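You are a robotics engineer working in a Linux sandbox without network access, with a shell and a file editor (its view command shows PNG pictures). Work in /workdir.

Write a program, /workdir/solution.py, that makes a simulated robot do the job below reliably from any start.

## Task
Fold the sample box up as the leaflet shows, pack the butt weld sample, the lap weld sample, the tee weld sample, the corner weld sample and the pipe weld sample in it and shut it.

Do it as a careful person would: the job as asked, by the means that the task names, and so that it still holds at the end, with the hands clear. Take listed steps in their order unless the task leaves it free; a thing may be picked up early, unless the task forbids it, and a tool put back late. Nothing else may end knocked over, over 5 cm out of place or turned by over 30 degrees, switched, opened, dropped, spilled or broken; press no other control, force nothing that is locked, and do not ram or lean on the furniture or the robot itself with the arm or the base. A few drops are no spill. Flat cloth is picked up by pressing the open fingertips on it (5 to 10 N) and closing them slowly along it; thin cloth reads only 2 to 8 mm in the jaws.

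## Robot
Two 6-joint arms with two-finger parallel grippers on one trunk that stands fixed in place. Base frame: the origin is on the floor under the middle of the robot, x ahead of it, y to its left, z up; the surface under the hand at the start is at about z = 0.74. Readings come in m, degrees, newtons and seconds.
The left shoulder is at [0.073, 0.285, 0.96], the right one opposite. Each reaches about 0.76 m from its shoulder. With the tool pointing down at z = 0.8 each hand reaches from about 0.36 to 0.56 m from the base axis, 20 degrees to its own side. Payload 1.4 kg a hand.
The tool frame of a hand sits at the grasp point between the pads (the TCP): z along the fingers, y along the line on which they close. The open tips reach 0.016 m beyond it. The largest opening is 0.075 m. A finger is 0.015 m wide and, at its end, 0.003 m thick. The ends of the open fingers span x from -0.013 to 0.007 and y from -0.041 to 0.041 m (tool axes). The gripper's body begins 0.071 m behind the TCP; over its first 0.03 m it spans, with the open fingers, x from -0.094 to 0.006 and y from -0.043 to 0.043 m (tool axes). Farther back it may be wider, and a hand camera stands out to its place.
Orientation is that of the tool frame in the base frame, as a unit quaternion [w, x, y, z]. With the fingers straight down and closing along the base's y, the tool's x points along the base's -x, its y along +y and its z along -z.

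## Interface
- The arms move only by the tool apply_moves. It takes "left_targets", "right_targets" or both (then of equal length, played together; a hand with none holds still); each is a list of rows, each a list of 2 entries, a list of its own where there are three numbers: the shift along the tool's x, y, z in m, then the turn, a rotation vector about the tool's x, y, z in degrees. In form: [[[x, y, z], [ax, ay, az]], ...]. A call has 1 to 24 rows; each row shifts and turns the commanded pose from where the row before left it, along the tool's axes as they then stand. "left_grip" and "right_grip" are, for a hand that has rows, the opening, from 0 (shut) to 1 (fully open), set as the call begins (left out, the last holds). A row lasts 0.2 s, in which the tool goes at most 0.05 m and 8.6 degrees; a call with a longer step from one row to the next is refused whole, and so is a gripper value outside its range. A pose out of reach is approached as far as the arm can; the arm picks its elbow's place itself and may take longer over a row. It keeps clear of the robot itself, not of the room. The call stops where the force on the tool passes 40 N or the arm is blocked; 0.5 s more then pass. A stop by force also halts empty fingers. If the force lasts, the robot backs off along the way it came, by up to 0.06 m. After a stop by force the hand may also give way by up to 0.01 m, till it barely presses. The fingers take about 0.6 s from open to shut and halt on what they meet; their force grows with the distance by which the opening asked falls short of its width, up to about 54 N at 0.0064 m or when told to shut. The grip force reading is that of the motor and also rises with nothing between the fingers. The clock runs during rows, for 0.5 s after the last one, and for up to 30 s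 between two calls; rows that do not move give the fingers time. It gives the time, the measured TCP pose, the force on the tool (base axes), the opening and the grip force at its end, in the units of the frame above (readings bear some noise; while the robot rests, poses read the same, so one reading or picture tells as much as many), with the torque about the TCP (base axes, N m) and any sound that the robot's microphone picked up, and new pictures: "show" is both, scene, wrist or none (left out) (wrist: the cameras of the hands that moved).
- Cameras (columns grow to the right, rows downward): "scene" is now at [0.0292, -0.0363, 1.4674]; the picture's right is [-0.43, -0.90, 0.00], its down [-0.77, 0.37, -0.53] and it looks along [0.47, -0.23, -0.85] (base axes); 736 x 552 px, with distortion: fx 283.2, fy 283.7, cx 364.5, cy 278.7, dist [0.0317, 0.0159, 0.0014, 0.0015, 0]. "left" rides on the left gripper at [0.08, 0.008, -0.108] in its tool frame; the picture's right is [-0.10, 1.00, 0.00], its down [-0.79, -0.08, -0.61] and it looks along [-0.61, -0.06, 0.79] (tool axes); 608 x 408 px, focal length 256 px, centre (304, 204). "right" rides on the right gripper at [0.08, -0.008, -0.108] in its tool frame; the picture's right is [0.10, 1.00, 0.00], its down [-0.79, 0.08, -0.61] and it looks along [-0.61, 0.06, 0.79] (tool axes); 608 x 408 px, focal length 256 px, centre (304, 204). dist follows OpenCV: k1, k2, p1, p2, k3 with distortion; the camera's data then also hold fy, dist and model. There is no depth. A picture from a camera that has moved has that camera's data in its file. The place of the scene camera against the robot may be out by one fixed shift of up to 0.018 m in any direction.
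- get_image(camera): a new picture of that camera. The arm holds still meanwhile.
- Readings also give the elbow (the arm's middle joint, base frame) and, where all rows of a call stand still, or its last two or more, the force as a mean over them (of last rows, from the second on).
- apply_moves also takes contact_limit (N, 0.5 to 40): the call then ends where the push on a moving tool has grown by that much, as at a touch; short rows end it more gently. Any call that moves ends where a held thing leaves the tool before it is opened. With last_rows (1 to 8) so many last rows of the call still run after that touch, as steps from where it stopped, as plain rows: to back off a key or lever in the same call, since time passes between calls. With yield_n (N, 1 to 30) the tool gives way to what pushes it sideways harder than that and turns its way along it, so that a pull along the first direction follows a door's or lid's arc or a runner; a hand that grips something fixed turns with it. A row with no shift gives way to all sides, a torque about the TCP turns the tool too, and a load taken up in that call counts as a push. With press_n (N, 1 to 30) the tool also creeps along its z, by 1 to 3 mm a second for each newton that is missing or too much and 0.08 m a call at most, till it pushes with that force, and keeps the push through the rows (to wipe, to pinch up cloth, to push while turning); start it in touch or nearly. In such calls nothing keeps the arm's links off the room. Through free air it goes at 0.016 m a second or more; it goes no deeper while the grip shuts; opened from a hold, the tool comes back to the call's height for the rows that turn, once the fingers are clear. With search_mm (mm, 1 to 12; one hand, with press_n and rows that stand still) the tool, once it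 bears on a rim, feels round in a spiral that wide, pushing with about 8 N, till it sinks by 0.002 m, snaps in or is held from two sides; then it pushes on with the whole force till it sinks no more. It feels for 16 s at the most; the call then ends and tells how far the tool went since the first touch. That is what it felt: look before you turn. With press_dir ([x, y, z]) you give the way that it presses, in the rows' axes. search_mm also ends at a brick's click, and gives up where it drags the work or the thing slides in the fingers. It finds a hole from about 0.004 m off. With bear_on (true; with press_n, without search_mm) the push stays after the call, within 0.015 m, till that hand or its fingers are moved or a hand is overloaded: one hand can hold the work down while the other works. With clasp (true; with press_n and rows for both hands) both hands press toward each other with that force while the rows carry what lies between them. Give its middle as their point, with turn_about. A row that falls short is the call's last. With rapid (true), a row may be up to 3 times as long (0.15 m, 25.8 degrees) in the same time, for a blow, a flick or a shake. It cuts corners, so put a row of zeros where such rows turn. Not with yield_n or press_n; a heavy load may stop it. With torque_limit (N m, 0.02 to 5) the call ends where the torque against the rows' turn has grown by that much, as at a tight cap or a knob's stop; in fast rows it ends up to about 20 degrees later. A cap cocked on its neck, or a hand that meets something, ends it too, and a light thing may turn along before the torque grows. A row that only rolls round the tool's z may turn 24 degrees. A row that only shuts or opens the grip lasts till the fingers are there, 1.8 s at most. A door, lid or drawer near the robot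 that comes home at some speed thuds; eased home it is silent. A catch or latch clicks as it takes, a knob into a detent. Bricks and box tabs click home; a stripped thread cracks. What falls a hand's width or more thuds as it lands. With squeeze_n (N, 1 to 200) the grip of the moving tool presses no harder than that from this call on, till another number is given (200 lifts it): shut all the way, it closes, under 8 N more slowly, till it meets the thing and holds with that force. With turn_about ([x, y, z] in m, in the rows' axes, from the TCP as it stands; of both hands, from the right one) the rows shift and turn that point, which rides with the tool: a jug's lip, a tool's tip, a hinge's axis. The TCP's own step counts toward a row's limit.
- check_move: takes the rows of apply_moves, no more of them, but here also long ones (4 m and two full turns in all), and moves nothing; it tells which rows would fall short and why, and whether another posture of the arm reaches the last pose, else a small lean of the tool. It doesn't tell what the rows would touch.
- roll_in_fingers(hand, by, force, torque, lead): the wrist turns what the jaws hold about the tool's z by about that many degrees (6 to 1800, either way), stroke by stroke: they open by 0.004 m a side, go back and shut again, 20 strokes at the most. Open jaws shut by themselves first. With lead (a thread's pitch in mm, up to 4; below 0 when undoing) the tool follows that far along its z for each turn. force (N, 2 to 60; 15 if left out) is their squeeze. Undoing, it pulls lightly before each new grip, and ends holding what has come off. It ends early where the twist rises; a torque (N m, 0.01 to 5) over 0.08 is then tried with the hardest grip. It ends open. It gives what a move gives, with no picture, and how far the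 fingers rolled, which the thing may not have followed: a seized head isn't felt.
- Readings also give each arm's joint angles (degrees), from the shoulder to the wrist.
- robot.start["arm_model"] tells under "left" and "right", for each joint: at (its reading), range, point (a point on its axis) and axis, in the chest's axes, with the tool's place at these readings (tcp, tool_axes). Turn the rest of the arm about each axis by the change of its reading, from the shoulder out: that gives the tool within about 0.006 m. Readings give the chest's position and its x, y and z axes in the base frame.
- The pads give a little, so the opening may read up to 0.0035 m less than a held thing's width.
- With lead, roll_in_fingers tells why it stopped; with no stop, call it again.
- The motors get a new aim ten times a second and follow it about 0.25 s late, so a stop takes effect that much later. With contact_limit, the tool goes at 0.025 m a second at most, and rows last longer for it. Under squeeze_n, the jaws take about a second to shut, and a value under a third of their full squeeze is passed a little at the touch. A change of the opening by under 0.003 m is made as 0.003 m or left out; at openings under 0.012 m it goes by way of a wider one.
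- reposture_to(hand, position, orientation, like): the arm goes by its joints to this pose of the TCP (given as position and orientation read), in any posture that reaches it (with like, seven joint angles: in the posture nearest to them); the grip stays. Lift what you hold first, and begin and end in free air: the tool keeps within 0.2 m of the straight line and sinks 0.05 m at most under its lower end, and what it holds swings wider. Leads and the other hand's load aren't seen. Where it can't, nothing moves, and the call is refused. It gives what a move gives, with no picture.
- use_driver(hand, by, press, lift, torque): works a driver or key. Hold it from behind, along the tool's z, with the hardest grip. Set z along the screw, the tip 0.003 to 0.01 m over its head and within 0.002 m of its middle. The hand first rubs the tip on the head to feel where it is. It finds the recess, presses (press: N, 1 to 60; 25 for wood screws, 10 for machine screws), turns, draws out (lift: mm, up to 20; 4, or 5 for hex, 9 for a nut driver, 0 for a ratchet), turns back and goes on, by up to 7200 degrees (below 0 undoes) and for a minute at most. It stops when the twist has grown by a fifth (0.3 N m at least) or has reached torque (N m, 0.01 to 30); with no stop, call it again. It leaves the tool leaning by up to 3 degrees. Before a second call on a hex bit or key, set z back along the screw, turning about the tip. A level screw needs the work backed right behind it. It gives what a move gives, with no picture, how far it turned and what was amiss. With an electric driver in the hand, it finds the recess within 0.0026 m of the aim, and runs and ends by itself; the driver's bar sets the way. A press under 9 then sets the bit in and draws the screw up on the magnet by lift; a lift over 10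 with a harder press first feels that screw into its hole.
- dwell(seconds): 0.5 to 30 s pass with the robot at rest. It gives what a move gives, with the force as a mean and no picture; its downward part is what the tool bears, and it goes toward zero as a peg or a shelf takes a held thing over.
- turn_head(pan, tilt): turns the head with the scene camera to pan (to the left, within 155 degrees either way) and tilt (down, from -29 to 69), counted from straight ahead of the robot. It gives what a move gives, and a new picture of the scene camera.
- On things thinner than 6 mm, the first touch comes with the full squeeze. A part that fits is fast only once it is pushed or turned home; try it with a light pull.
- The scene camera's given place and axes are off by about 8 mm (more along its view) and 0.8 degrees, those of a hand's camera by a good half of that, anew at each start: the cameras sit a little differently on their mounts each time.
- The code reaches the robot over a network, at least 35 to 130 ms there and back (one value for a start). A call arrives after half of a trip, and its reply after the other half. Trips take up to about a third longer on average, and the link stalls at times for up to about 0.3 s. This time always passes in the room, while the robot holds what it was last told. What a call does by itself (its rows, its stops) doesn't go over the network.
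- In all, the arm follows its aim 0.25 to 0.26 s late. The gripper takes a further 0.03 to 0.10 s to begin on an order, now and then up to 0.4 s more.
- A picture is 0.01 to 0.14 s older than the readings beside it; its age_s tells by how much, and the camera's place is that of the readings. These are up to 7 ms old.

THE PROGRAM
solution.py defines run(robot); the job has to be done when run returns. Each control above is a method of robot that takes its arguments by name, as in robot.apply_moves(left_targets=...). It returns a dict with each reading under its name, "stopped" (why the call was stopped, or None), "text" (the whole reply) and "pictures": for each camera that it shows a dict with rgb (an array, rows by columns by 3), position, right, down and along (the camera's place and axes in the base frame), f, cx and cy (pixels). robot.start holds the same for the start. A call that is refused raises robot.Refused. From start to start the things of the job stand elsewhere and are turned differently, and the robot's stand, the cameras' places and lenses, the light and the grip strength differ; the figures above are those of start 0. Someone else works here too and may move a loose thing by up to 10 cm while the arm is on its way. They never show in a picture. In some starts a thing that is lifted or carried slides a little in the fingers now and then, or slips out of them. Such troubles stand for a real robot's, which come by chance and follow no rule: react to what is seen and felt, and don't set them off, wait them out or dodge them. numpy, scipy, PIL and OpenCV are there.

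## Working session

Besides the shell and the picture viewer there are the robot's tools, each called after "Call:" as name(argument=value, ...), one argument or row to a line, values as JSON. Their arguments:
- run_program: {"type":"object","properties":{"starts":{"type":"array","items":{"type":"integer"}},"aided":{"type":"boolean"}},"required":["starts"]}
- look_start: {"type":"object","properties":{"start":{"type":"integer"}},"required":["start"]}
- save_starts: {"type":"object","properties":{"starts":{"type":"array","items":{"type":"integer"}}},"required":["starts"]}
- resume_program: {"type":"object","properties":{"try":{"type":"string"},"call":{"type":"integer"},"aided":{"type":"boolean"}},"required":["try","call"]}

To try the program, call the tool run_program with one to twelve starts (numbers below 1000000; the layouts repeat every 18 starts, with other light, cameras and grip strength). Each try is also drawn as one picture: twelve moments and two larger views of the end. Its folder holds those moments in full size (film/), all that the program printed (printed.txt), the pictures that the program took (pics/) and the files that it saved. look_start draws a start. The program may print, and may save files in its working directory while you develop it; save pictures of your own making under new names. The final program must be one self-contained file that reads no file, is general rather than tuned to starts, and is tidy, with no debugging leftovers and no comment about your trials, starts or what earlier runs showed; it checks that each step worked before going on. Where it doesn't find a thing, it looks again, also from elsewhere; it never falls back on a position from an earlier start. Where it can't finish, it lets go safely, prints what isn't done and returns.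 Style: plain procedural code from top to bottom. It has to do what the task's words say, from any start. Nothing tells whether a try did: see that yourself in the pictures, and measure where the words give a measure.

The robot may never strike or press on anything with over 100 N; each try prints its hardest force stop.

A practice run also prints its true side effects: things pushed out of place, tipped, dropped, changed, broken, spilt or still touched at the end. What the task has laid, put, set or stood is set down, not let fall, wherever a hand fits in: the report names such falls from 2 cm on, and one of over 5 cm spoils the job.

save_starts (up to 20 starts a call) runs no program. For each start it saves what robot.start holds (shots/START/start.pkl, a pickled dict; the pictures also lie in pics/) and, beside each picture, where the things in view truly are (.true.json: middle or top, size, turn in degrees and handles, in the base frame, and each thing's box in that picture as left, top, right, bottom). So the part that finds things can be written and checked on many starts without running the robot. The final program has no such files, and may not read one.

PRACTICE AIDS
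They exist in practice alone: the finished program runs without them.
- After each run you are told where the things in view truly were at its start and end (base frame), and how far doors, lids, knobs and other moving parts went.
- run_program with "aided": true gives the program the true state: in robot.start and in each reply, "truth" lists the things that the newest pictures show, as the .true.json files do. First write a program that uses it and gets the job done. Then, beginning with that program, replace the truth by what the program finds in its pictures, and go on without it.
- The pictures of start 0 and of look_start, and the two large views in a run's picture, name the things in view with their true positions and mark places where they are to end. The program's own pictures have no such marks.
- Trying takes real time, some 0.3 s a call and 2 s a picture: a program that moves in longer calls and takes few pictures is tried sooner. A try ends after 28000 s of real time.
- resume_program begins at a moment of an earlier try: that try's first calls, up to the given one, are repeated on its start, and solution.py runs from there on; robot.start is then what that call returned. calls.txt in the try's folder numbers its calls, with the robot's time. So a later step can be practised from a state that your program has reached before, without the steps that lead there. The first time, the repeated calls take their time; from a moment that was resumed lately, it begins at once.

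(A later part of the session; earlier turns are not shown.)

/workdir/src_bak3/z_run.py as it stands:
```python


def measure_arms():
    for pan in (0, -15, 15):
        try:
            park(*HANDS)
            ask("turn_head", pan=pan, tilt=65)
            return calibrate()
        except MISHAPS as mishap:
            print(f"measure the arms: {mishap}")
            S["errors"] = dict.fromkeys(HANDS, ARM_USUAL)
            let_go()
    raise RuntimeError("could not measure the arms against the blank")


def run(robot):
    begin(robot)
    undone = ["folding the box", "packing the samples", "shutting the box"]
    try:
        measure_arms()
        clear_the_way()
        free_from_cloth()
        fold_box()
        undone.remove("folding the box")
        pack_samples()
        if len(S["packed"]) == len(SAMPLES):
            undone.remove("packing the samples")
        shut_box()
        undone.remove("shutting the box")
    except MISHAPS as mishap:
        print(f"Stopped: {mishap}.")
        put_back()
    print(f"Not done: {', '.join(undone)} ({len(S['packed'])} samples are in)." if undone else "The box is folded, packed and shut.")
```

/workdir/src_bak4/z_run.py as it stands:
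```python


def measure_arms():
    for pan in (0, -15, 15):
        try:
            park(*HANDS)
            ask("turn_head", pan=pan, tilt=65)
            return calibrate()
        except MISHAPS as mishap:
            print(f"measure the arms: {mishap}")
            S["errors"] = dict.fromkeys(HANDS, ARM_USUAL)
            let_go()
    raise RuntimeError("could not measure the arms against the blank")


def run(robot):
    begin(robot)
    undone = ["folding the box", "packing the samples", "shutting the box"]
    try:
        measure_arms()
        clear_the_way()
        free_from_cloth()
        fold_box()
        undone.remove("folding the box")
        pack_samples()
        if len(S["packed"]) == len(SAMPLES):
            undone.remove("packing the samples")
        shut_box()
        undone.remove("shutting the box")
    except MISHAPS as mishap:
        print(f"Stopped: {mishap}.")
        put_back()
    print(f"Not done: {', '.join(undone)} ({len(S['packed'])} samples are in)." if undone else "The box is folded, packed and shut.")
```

```bash
cd /workdir; md5sum solution.py; wc -l solution.py; ls runs | tail -15; cat runs/071_start83/printed.txt
```

```text
b9de67c4fffe82015d9b8f9358a7e789  solution.py
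2084 solution.py
068_start71
069_start68
070_start37
071_start72
071_start73
071_start74
071_start75
071_start76
071_start77
071_start78
071_start79
071_start80
071_start81
071_start82
071_start83
The box is folded, packed and shut.
```

View /workdir/runs/071_start83/film.png

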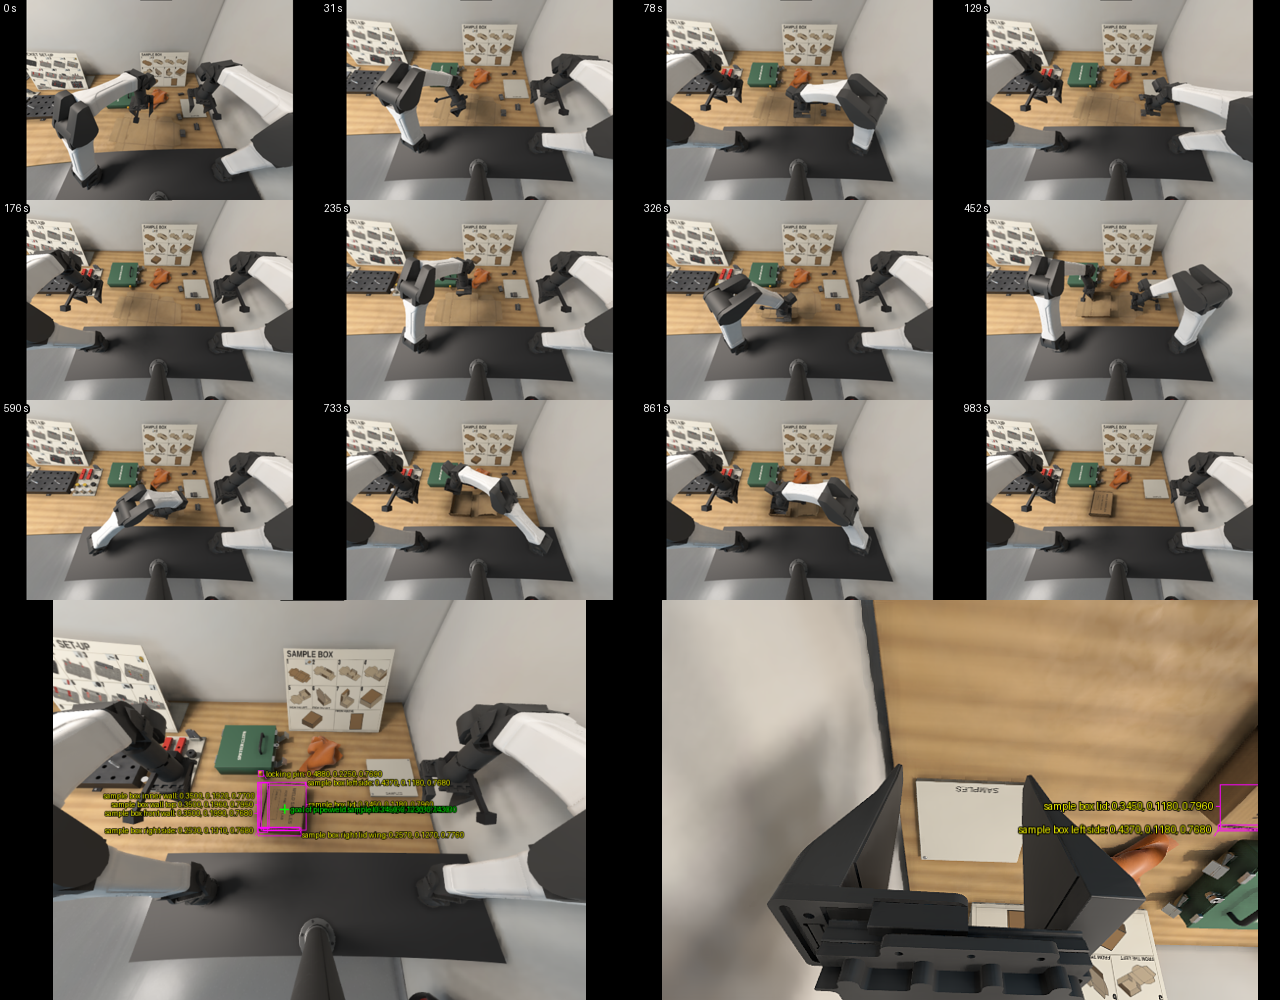

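```bash
cd /workdir; ls runs/071_start83; ls runs/071_start83/pics | tail -24; ls runs/071_start83/film; tail -30 runs/071_start83/calls.txt | cut -c1-220; cat src/k_shut.py
```

```text
calls.txt
film
film.png
pics
printed.txt
solution.py
376_right.json
376_right.png
377_right.json
377_right.png
378_right.json
378_right.png
379_right.json
379_right.png
384_right.json
384_right.png
391_right.json
391_right.png
392_right.json
392_right.png
393_right.json
393_right.png
398_right.json
398_right.png
404_right.json
404_right.png
407_right.json
407_right.png
435_right.json
435_right.png
00_0s.png
01_31s.png
02_78s.png
03_129s.png
04_176s.png
05_235s.png
06_326s.png
07_452s.png
08_590s.png
09_733s.png
10_861s.png
11_983s.png
356 906.9 s apply_moves
357 910.2 s apply_moves
358 914.9 s apply_moves
359 916.0 s apply_moves
360 917.4 s apply_moves
361 918.8 s apply_moves
362 925.3 s apply_moves
363 930.0 s apply_moves
364 932.6 s apply_moves
365 934.4 s apply_moves
366 935.9 s apply_moves
367 937.3 s apply_moves
368 939.5 s apply_moves
369 941.0 s apply_moves
370 942.8 s apply_moves
371 944.7 s apply_moves
372 946.5 s apply_moves
373 948.4 s apply_moves
374 950.2 s apply_moves
375 951.8 s apply_moves
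376 953.1 s apply_moves
377 955.3 s apply_moves
378 957.6 s apply_moves
379 960.4 s apply_moves
380 965.0 s dwell
381 966.9 s apply_moves
382 970.1 s apply_moves
383 974.8 s dwell
384 978.0 s apply_moves
385 982.6 s apply_moves


# ---- Shutting the lid ----

TUCK = [0.2, -sd(38), -cd(38)], [-1, 0, 0]  # the left hand's z and x axes at the front wall
SPAN = 0.072  # the right hand's opening over the lid's corner (m)
# The lid's way up and over: the back wall's and the lid's bend, the finger's place on the lid (mm), the hand's pitch and its push (N).
LIFT = ((14, 0, 120, 20, 0), (30, 0, 110, 22, 0.5), (50, 3, 90, 30, 1), (62, 6, 80, 33, 1))
SWING = ((70, 10, 72, 33, 1), (88, 25, 62, 30, 1.5))
# The flap's way in: the left fingertips' place (v, z in mm), the lid's bend, and the push on the lid (N).
SHOEHORN = ((58, 77, 66, 2), (59, 68, 71, 3), (61, 63, 80, 5))
SHUT = {"back wall": 88, "lid": 92, "flap": 86} | dict.fromkeys(EARS, 89)
LID_STATES = [{"back wall": wall, "lid": lid, "flap": 60} for wall in range(10, 86, 5) for lid in range(0, 61, 10)]
LID_STATES += [{"back wall": 88, "lid": lid, "flap": min(lid + 5, 86)} for lid in range(50, 96, 3)]


def on_lid(wall, lid, reach, pitch, push=0, width=0):
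    """The right hand's upper fingertip on the lid's outer face, reach (mm) from its crease."""
    R, t = folded("lid", {"back wall": wall, "lid": lid})
    tip = R @ [0, -0.1271 - reach / 1000, -0.002] + t
    return at(tip, [0, cd(pitch), -sd(pitch)], [-1, 0, 0], push * R[:, 2], TIP + [0, width / 2, 0])


def over_corner(lid, push):
    """One right fingertip on the lid and the other behind the upright back wall."""
    return on_lid(90, lid, 62, np.degrees(np.arcsin((0.062 * sd(lid) - 0.003 * cd(lid) + 0.001) / SPAN)), push, SPAN)


def on_front(v, z, push=0, press=0):
    """The shut left fingertips at (v, z) in mm by the front wall."""
    return at([0, v / 1000, z / 1000], *TUCK, [0, -push, -press])


def lid_bend():
    return angle("back wall") + angle("lid")


def is_shut():
    return lid_bend() >= 173


def check_front_hold():
    if not 0.047 < tip_of("left")[2] - TABLE < 0.066:
        raise RuntimeError("the left hand is off the front wall")


def push_ear_in(name):
    """Push a back ear that stands out in over the base, or it would prop the back wall."""
    def by_ear(v, z, push=0):
        return at([0.04 if "far" in name else -0.045, v, z], [0, sd(20), -cd(20)], [-1, 0, 0], [0, push, 0])

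    go(right=travel(by_ear(-0.112, 0.09)) + [by_ear(-0.11, 0.032)], grips={"right": 0}, squeeze_n=30, rest=0)
    go(right=by_ear(-0.056, 0.03, 3), step=0.005)
    ask("dwell", seconds=SET_TIME)
    go(right=[by_ear(-0.1, 0.032), by_ear(-0.11, 0.12)], step=0.02, rest=0)
    S["angles"][name] = 84


def swing_lid():
    """Hold the front wall down and bring the lid over, till its flap hangs above that wall."""
    low = lid_bend() < 70
    if low:
        set_box_ready()
    go(left=[raised("left"), on_front(100, 90)], grips={"left": 0}, squeeze_n=30, rest=0)
    go(left=on_front(69, 68), step=0.02, rest=0)
    go(left=on_front(69, 54), step=0.004, rest=0)
    go(left=on_front(69, 57, 0, 8))
    check_front_hold()
    for name in BACK_EARS:
        if angle(name) < 81 and lid_bend() < 45:
            push_ear_in(name)
    under = np.clip(angle("back wall") + 0.72 * angle("lid") - 4.5, 3.5, 11)
    pitch = 29 - 0.8 * under
    p, R, _ = on_lid(under, 0, 165, pitch) if low else on_lid(45, 0, 80, 33)
    go(right=[raised("right"), (np.r_[p[0], p[1] - 0.03, max(p[2] + 0.08, 0.9)], R), (p + [0, -0.02, 0.02], R), (p, R)],
       grips={"right": 0}, squeeze_n=30)
    if low:
        go(right=[on_lid(*stage) for stage in ((under, 0, 128, pitch),) + LIFT], step=0.012, rest=0)
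    go(right=[on_lid(*stage, SPAN) for stage in SWING], grips={"right": SPAN / 0.075}, step=0.01, rest=0)
    check_front_hold()
    go(right=over_corner(42, 1.5), step=0.006)
    go(left=[on_front(72, 62), on_front(115, 70)], rest=0)
    go(left=on_front(120, 112), right=over_corner(56, 2), step=0.012, rest=0)


def felt_bend():
    """The lid's bend, from the height of the right hand on it."""
    return 62 + (TABLE + 0.061 - tip_of("right")[2]) / 0.00072


def tuck_flap(deeper, higher):
    """Bend the flap in with the left fingertips and follow it down behind the front wall. Tells whether the lid came down."""
    extra = 0
    for _ in range(4):
        go(left=on_front(94, 112), right=over_corner(61 + extra, 2), step=0.006, rest=3)
        if abs(felt_bend() - 61.5) < 1.5:
            break
        extra += np.clip(61.5 - felt_bend(), -4, 4)
    for v, z, push in ((80, 106, 0), (68, 97, 2), (59, 88, 3)):
        go(left=on_front(v - deeper, z + higher, push), step=0.004)
    for v, z, bend, push in SHOEHORN:
        go(left=on_front(v - deeper, z + higher, 3), right=over_corner(bend + extra, push), step=0.003)
    if felt_bend() > 75:
        return True
    go(right=over_corner(61 + extra, 2), left=on_front(70, 76), step=0.004)
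    go(left=[on_front(105, 76), on_front(115, 112)], step=0.01, rest=0)
    return False


def shut_lid():
    """Swing the lid over, tuck its flap in and press it home."""
    overlook("right", LID_STATES)
    if is_shut():
        return
    swing_lid()
    if not any(tuck_flap(*change) for change in ((0, 0), (5, 0), (2, 7), (7, -5))):
        raise RuntimeError("the flap would not go in")
    go(left=on_front(64, 64, 2), right=over_corner(86, 6), step=0.003, rest=1)
    go(left=on_front(84, 68), right=over_corner(86, 5), step=0.004)
    go(left=[on_front(82, 92), on_front(52, 87)], right=over_corner(86, 3), step=0.012)
    go(left=on_front(52, 54, 0, 3), step=0.004)
    ask("dwell", seconds=SET_TIME)
    p, R, _ = over_corner(90, 0)
    go(right=(p - 0.06 * R[:, 2], R), left=on_front(52, 100), step=0.01, rest=0)
    park(*HANDS)
    ask("dwell", seconds=SET_TIME)
    S["angles"].update(SHUT)
    overlook("right", LID_STATES)


def shut_box():
    see_to("shut the lid", shut_lid, is_shut, "right", LID_STATES)
    park(*HANDS)
```

```bash
cd /workdir; python3 -c "
from PIL import Image
import glob
rs=['071_start83','071_start82','071_start80','071_start78']
W=Image.new('RGB',(1216*1,816*1))
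for i,r in enumerate(rs):
    f=sorted(glob.glob('runs/%s/pics/*_right.png'%r))[-1]
    W.paste(Image.open(f),(608*(i%2),408*(i//2)))
W.save('v/a.png')
"
```

```text
(no output)
```

View /workdir/v/a.png

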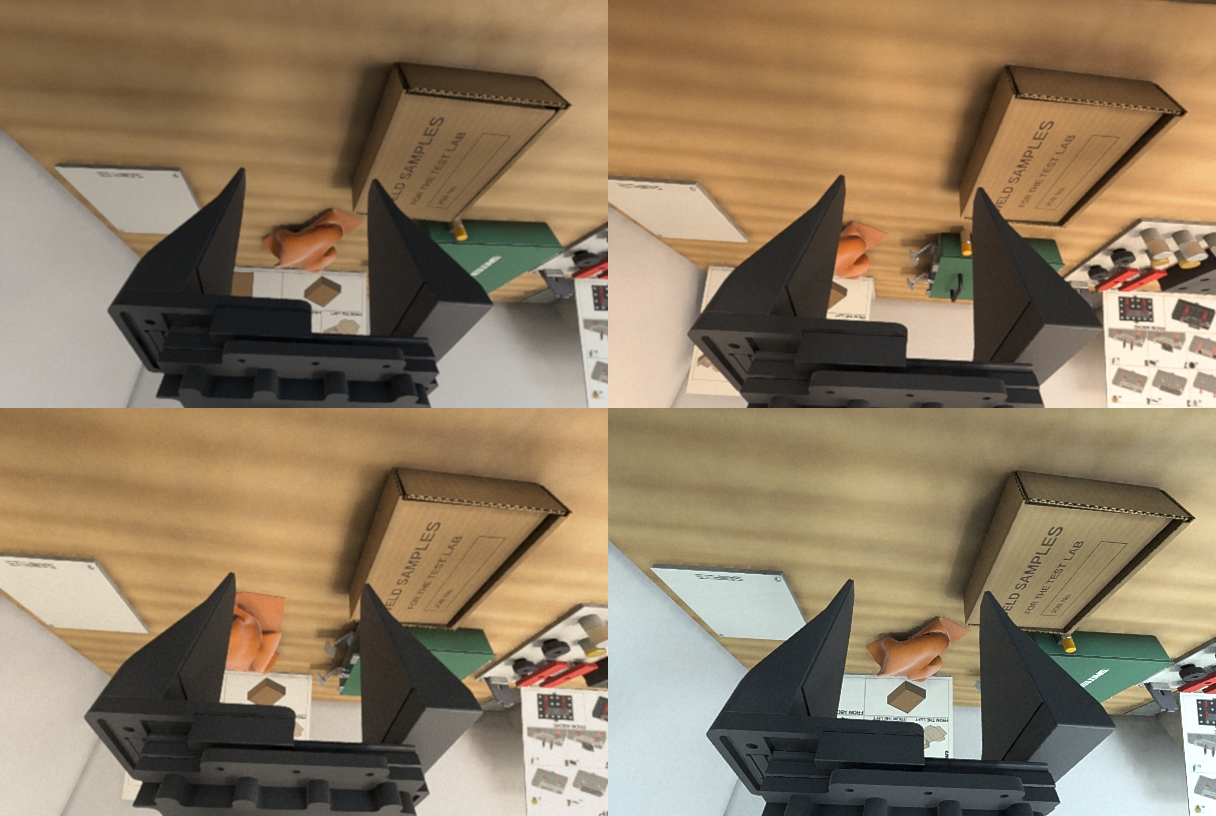

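```bash
cd /workdir; cat > dev/ends.py <<'EOF'
import sys, glob
from PIL import Image, ImageDraw
rs=sorted(glob.glob('/workdir/runs/%s_start*'%sys.argv[1]), key=lambda r:int(r.split('start')[-1]))
W=Image.new('RGB',(3*480,4*300))
for i,r in enumerate(rs):
    f=sorted(glob.glob(r+'/film/*.png'))[-1]
    im=Image.open(f).convert('RGB')
    w,h=im.size
    im=im.crop((int(w*.26),int(h*.24),int(w*.78),int(h*.673))).resize((480,300),Image.LANCZOS)
    ImageDraw.Draw(im).text((4,4),r.split('_')[-1],fill=(255,255,0))
    W.paste(im,(480*(i%3),300*(i//3)))
W.save('/workdir/v/a.png')
EOF
python3 dev/ends.py 071
```

```text
(no output)
```

View /workdir/v/a.png

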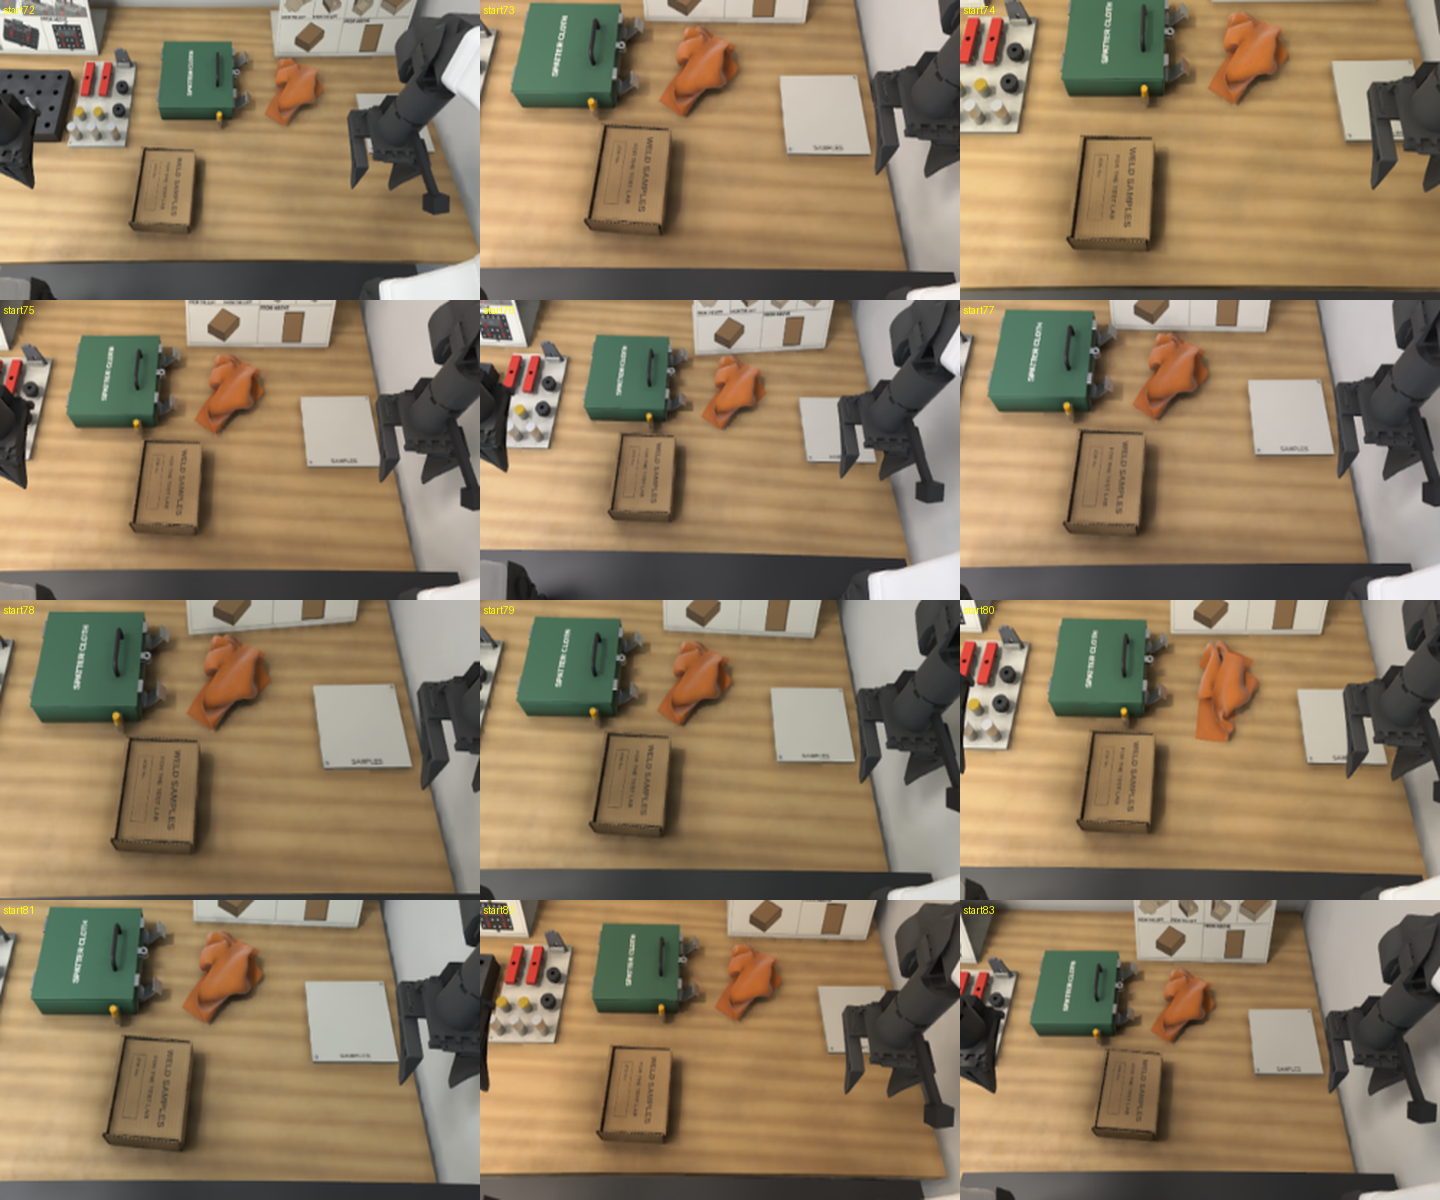

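```bash
cd /workdir; python3 -c "
from PIL import Image
import glob
fs=sorted(glob.glob('runs/071_start80/film/*.png'))
print(fs)
W=Image.new('RGB',(3*480,4*300))
for i,f in enumerate(fs):
    im=Image.open(f).convert('RGB'); w,h=im.size
    im=im.crop((int(w*.26),int(h*.2),int(w*.78),int(h*.633))).resize((480,300),Image.LANCZOS)
    W.paste(im,(480*(i%3),300*(i//3)))
W.save('v/a.png')
"
```

```text
['runs/071_start80/film/00_0s.png', 'runs/071_start80/film/01_49s.png', 'runs/071_start80/film/02_91s.png', 'runs/071_start80/film/03_137s.png', 'runs/071_start80/film/04_198s.png', 'runs/071_start80/film/05_286s.png', 'runs/071_start80/film/06_401s.png', 'runs/071_start80/film/07_559s.png', 'runs/071_start80/film/08_689s.png', 'runs/071_start80/film/09_854s.png', 'runs/071_start80/film/10_998s.png', 'runs/071_start80/film/11_1152s.png']
```

View /workdir/v/a.png

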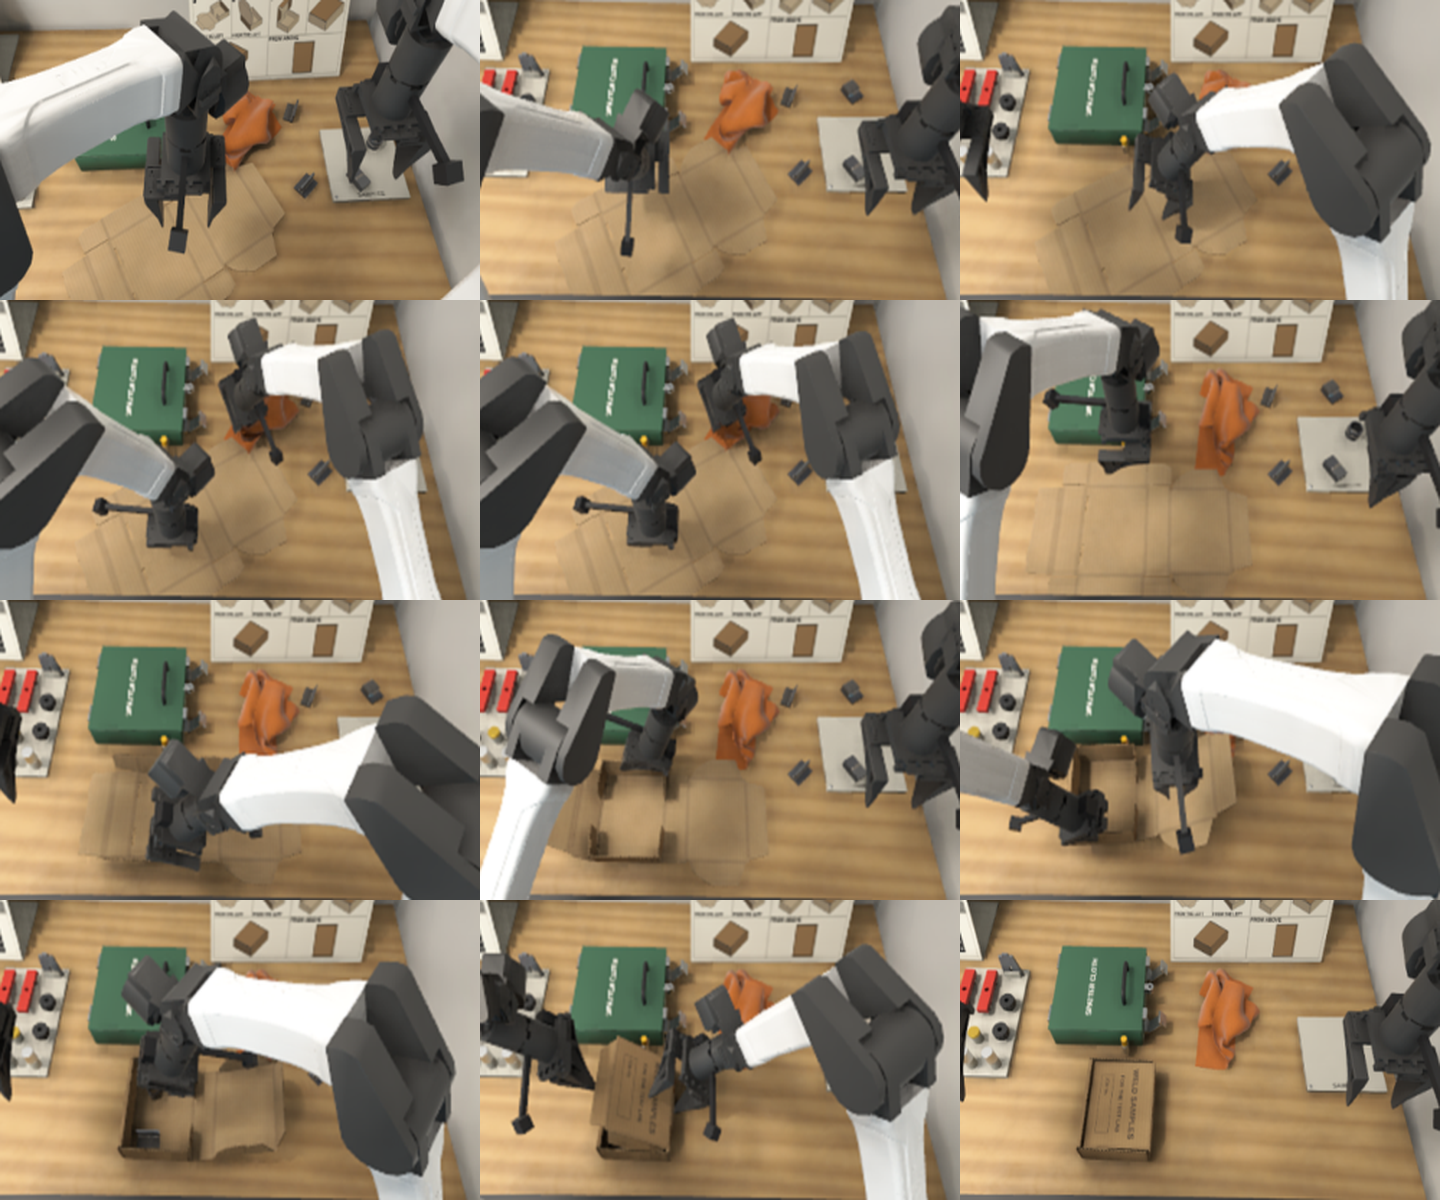

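```bash
cd /workdir; awk '$2>85 && $2<300' runs/071_start80/calls.txt | tr '\n' ';' | cut -c1-3500; echo; ls runs/071_start80/pics/*.png | sed 's/.*\///' | tr '\n' ' ' | cut -c1-1200; cat runs/071_start80/printed.txt; cat src/z_run.py; cat src/h_track.py
```

```text
25 85.7 s apply_moves;26 91.1 s apply_moves;27 95.5 s apply_moves;28 99.5 s apply_moves;29 104.9 s apply_moves;30 105.2 s get_image;31 113.2 s get_image;32 114.8 s apply_moves;33 116.7 s apply_moves;34 118.8 s apply_moves;35 120.6 s apply_moves;36 128.5 s apply_moves;37 128.6 s get_image;38 133.9 s apply_moves;39 136.9 s apply_moves;40 138.8 s apply_moves;41 141.4 s apply_moves;42 144.0 s apply_moves;43 145.6 s apply_moves;44 147.3 s apply_moves;45 151.7 s apply_moves;46 155.1 s apply_moves;47 158.2 s apply_moves;48 158.4 s get_image;49 163.9 s apply_moves;50 167.0 s apply_moves;51 168.8 s apply_moves;52 171.4 s apply_moves;53 174.1 s apply_moves;54 175.7 s apply_moves;55 177.3 s apply_moves;56 181.3 s apply_moves;57 184.8 s apply_moves;58 187.8 s apply_moves;59 187.9 s get_image;60 193.4 s apply_moves;61 196.5 s apply_moves;62 198.3 s apply_moves;63 200.9 s apply_moves;64 202.0 s apply_moves;65 203.0 s apply_moves;66 204.1 s apply_moves;67 206.7 s apply_moves;68 208.4 s apply_moves;69 210.0 s apply_moves;70 214.0 s apply_moves;71 217.4 s apply_moves;72 220.5 s apply_moves;73 226.3 s apply_moves;74 228.4 s apply_moves;75 233.8 s apply_moves;76 234.0 s get_image;77 235.6 s apply_moves;78 237.0 s apply_moves;79 240.7 s apply_moves;80 243.0 s apply_moves;81 247.7 s apply_moves;82 249.7 s apply_moves;83 252.8 s apply_moves;84 252.9 s get_image;85 255.7 s apply_moves;86 255.8 s get_image;87 257.7 s apply_moves;88 259.2 s apply_moves;89 262.8 s apply_moves;90 264.8 s apply_moves;91 267.9 s apply_moves;92 270.6 s apply_moves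;93 272.4 s apply_moves;94 274.6 s apply_moves;95 276.5 s apply_moves;96 278.7 s apply_moves;97 280.4 s apply_moves;98 283.0 s apply_moves;99 285.6 s apply_moves;100 288.4 s apply_moves;101 290.2 s apply_moves;102 292.4 s apply_moves;103 294.3 s apply_moves;104 296.3 s apply_moves;105 297.9 s apply_moves;

000_left.png 000_right.png 000_scene.png 002_scene.png 003_scene.png 004_left.png 005_left.png 007_left.png 008_left.png 010_left.png 011_left.png 013_left.png 014_left.png 016_left.png 017_left.png 019_left.png 020_left.png 024_right.png 025_right.png 027_right.png 028_right.png 030_right.png 031_right.png 033_right.png 034_right.png 036_right.png 037_right.png 039_right.png 040_right.png 044_scene.png 045_scene.png 046_right.png 047_right.png 048_right.png 049_right.png 053_scene.png 064_left.png 067_scene.png 078_left.png 081_scene.png 095_left.png 101_scene.png 105_left.png 110_scene.png 112_scene.png 116_left.png 117_left.png 125_left.png 126_left.png 134_left.png 135_left.png 149_left.png 150_left.png 151_left.png 160_left.png 161_left.png 169_left.png 170_left.png 180_left.png 182_right.png 192_right.png 197_left.png 207_left.png 217_left.png 227_left.png 237_left.png 251_left.png 284_left.png 298_right.png 309_right.png 312_right.png 323_right.png 326_right.png 336_right.png 343_right.png 344_right.png 351_right.png 357_right.png 358_right.png 359_right.png 360_right.png 367_right.png 373_right.png 374_right.png 379_right.png 386_right.png 388_right.png 389_right.png 395_ri
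shut the lid: the flap would not go in
The box is folded, packed and shut.


# ---- The job ----

def measure_arms():
    """Calibrate on the flat blank, turning the head where it is not found."""
    for pan in (0, -15, 15):
        try:
            park(*HANDS)
            ask("turn_head", pan=pan, tilt=65)
            return calibrate()
        except MISHAPS as mishap:
            print(f"measure the arms: {mishap}")
            S["errors"] = dict.fromkeys(HANDS, ARM_USUAL)
            let_go()
    raise RuntimeError("could not measure the arms against the blank")


def run(robot):
    begin(robot)
    undone = ["folding the box", "packing the samples", "shutting the box"]
    try:
        measure_arms()
        clear_the_way()
        free_from_cloth()
        fold_box()
        undone.remove("folding the box")
        pack_samples()
        undone.remove("packing the samples")
        shut_box()
        print("The box is folded, packed and shut.")
    except MISHAPS as mishap:
        put_back()
        print(f"Stopped: {mishap}. Not done: {', '.join(undone)} ({len(S['packed'])} of {len(SAMPLES)} samples are in).")


# ---- Keeping track of the box, sliding it, and getting over mishaps ----

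SIDES = ("far side", "near side")
# Poses from which a hand's camera overlooks the box: the tip (m) in the box's frame, the fingers' way and the camera's side.
OUTLOOKS = {"left": [((0, 0.05, 0.15), (0, 0, -1), (0, 1, 0)), ((-0.03, 0.06, 0.16), (0, 0, -1), (-1, 0, 0)),
                     ((0.02, 0.1, 0.14), (0, -0.3, -1), (-0.5, 1, 0))],
            "right": [((-0.085, -0.16, 0.17), (0.27, 0, -1), (-1, 0, 0)), ((0, -0.22, 0.2), (0, 0.1, -1), (0, -1, 0)),
                      ((-0.06, -0.2, 0.17), (0.2, 0.2, -1), (-1, -1, 0))]}
CLOSE_LOOKS = {"front wall": ((0, 0.14, 0.12), -UP, (0, 1, 0)), "far wing": ((0.09, -0.17, 0.14), (0.15, 0, -1), (0, -1, 0))}
for name, m in (("far", 1), ("near", -1)):
    CLOSE_LOOKS[name + " side"] = (0.1 * m, 0, 0.12), -UP, (0, 1, 0)
    for end, n in (("front", 1), ("back", -1)):
        CLOSE_LOOKS[f"{name} {end} ear"] = (0.056 * m, 0.075 * n, 0.1), -UP, (-1, 0, 0)


def see_box(hand, *choices):
    """Measure the box's place in this hand's newest picture, and from each list of choices the angles that suit.
    Tells whether that worked."""
    prepare(S["last"]["pictures"][hand])
    cam, angles, free = hand_camera(hand, S["last"]), S["angles"], [name for options in choices for name in options[0]]
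    steady = [name for name in PANELS if not any(name in carried_by(loose) for loose in free)]
    frame = slide_to_fit(cam, S["frame"], angles, 0.021, 6, steady)
    for options in choices:
        angles = swing_to_fit(cam, frame, angles, options)
    names = free + [name for name in SIDES if name not in free and angles.get(name, 0) > 25 and angle("front wall") < 80]
    frame, angles, spread, _ = refine(cam, frame, angles, [0.005, 0.005, 0.002, 0.7, 0.7, 2], names, (0.003, 0.002, 0.0012))
    strength, mean = agreement(cam, frame, angles)
    enough = 0.24 if angles.get("lid", 0) > 80 else 0.3  # a shut box shows little but faint folds
    if strength < 60 or mean < enough or max(spread[:2]) > 0.002:
        return False
    if any(agreement(cam, frame, angles, carried_by(next(iter(options[0]))))[0] < 3 for options in choices):
        return False
    S["frame"], S["angles"] = frame_of(place_of(frame)), angles
    return True


def raised(hand, height=0.88):
    """The hand's present aim, lifted to this height."""
    p, R, _ = S["aim"][hand]
    return np.r_[p[:2], max(p[2], height)], R


def overlook(hand, *choices):
    """Look at the box from one outlook after the other, till it is measured."""
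    close = [CLOSE_LOOKS[name] for options in choices for name in options[0] if name in CLOSE_LOOKS and len(options[0]) == 1]
    for outlook in close + OUTLOOKS[hand]:
        go(**{hand: [raised(hand), at(*outlook)]}, show="wrist", rest=3)
        if see_box(hand, *choices):
            return
    raise RuntimeError("the box is not where it was")


def look(hand, *choices):
    """Measure the box in the hand's newest picture, else from elsewhere."""
    if not (hand in S["last"].get("pictures", {}) and see_box(hand, *choices)):
        overlook(hand, *choices)


def park(*hands):
    go(**{hand: [raised(hand), PARK[hand]] for hand in hands}, rest=0)


def let_go():
    """Open the hands where they stand, draw them back and park them.
    The right one gets a second turn, in case the left was in its way."""
    for hand in ("right", "left", "right"):
        for stage in range(3):
            with suppress(*MISHAPS):
                p, R = true_pose(hand)
                S["aim"][hand] = p, R, NO_FORCE
                if stage == 0 and p[2] < 0.87:
                    go(**{hand: (p, R)}, grips={hand: np.clip(S["last"][hand + "_width"] / 0.075 + 0.15, 0.3, 1)}, rest=3)
                elif stage == 1 and p[2] < 0.87:
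                    go(**{hand: (p - 0.05 * R[:, 2] + 0.02 * UP, R)}, step=0.015, rest=0)
                elif stage == 2 and np.linalg.norm(p - PARK[hand][0]) > 0.03:
                    park(hand)
                    anchor(hand)


def find_box(hand, *choices):
    """Seek the box all over the table with the scene camera, then measure it from near."""
    park(*HANDS)
    cam, angles = scene_camera(), S["angles"]
    for option in [{}] + [option for options in choices for option in options[::max(1, len(options) // 12)]]:
        frame = box_in_scene(cam, 0.2, option)
        if frame is not None:
            S["frame"], S["angles"] = frame_of(place_of(frame)), {**angles, **option}
            break
    overlook(hand, *choices)


def see_to(what, act, done, hand, *choices, tries=4):
    """Act till the step is done. After a mishap, let go and find the box again."""
    lost = False
    for attempt in range(tries):
        S["attempt"] = attempt
        try:
            if lost:
                find_box(hand, *choices)
            lost = False
            if not done():
                act()
            if done():
                return
        except MISHAPS as mishap:
            print(f"{what}: {mishap}")
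            lost = True
            let_go()
    raise RuntimeError(f"could not {what}")


def off_place(place, shift, turn):
    """Whether the box stands farther than shift (m) or turn (deg) from this place."""
    now = place_of(S["frame"])
    return apart(now, place) > shift or abs(now[2] - place[2]) > turn


def pressing(hand, spot, height, press=0, pull=np.zeros(3)):
    """An aim for a shut hand whose tips bear on the card at a spot of the table."""
    R, force = axes(-UP, [0, 1, 0]) if hand == "left" else axes([0, 0.25, -1], [0, -1, 0]), pull - press * UP
    return np.r_[spot[:2], TABLE + height] - R @ TIP, R, np.r_[force, np.cross(R @ TIP, force)]


def drag(place):
    """Press a shut hand on each end of the card and slide it to this place, watching it with the scene camera."""
    outward, press = np.clip(0.265 - on_table([0, -0.235, 0])[0], 0.01, 0.06), 5
    ends = {"left": (0, 0.15 if angle("front wall") < 5 else 0.02, 0), "right": (outward, -0.235, 0)}
    spots = {hand: on_table(ends[hand]) for hand in HANDS}
    go(**{hand: [raised(hand), pressing(hand, spots[hand], 0.14), pressing(hand, spots[hand], 0.015)] for hand in HANDS},
       grips=dict.fromkeys(HANDS, 0), squeeze_n=20, rest=0)
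    go(**{hand: pressing(hand, spots[hand], -0.003) for hand in HANDS}, step=0.004)
    levels = {hand: np.clip(tip_of(hand)[2] - TABLE, -0.001, 0.008) for hand in HANDS}
    for _ in range(5):
        start, tracks = place_of(S["frame"]), {}
        rows = int(max(apart(start, place) / 0.008, abs(start[2] - place[2]) / 1.5)) + 4
        frames = [frame_of(p) for p in np.linspace(start, place, rows)]
        for hand in HANDS:
            way = np.array([origin + B @ ends[hand] for origin, B in frames])
            way -= way[0]
            pull = 0.5 * press * way[-1] / max(np.linalg.norm(way[-1]), 0.006)
            tracks[hand] = [pressing(hand, spots[hand] + step, levels[hand], press, pull * min(k / 2, 1)) for k, step in enumerate(way)]
            spots[hand] = spots[hand] + way[-1]
        play(tracks)
        seen = box_in_scene(scene_camera(), 0.2)
        S["frame"] = frame_of(place if seen is None else place_of(seen))
        if not off_place(place, 0.005, 2) or any(apart(tip_of(hand), on_table(ends[hand])) > 0.035 for hand in HANDS):
            break
    go(**{hand: (true_pose(hand)[0] + 0.002 * UP, S["aim"][hand][1]) for hand in HANDS}, rest=1)
    go(**{hand: raised(hand) for hand in HANDS}, rest=0)
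    park("right")
    overlook("left")


def bring_to(place, shift=0.018, turn=7):
    """Drag the box to this place where it stands too far from it."""
    for _ in range(3):
        if off_place(place, shift, turn):
            drag(np.array(place))
    if off_place(place, shift + 0.006, turn + 2):
        raise RuntimeError("the box would not slide")
```

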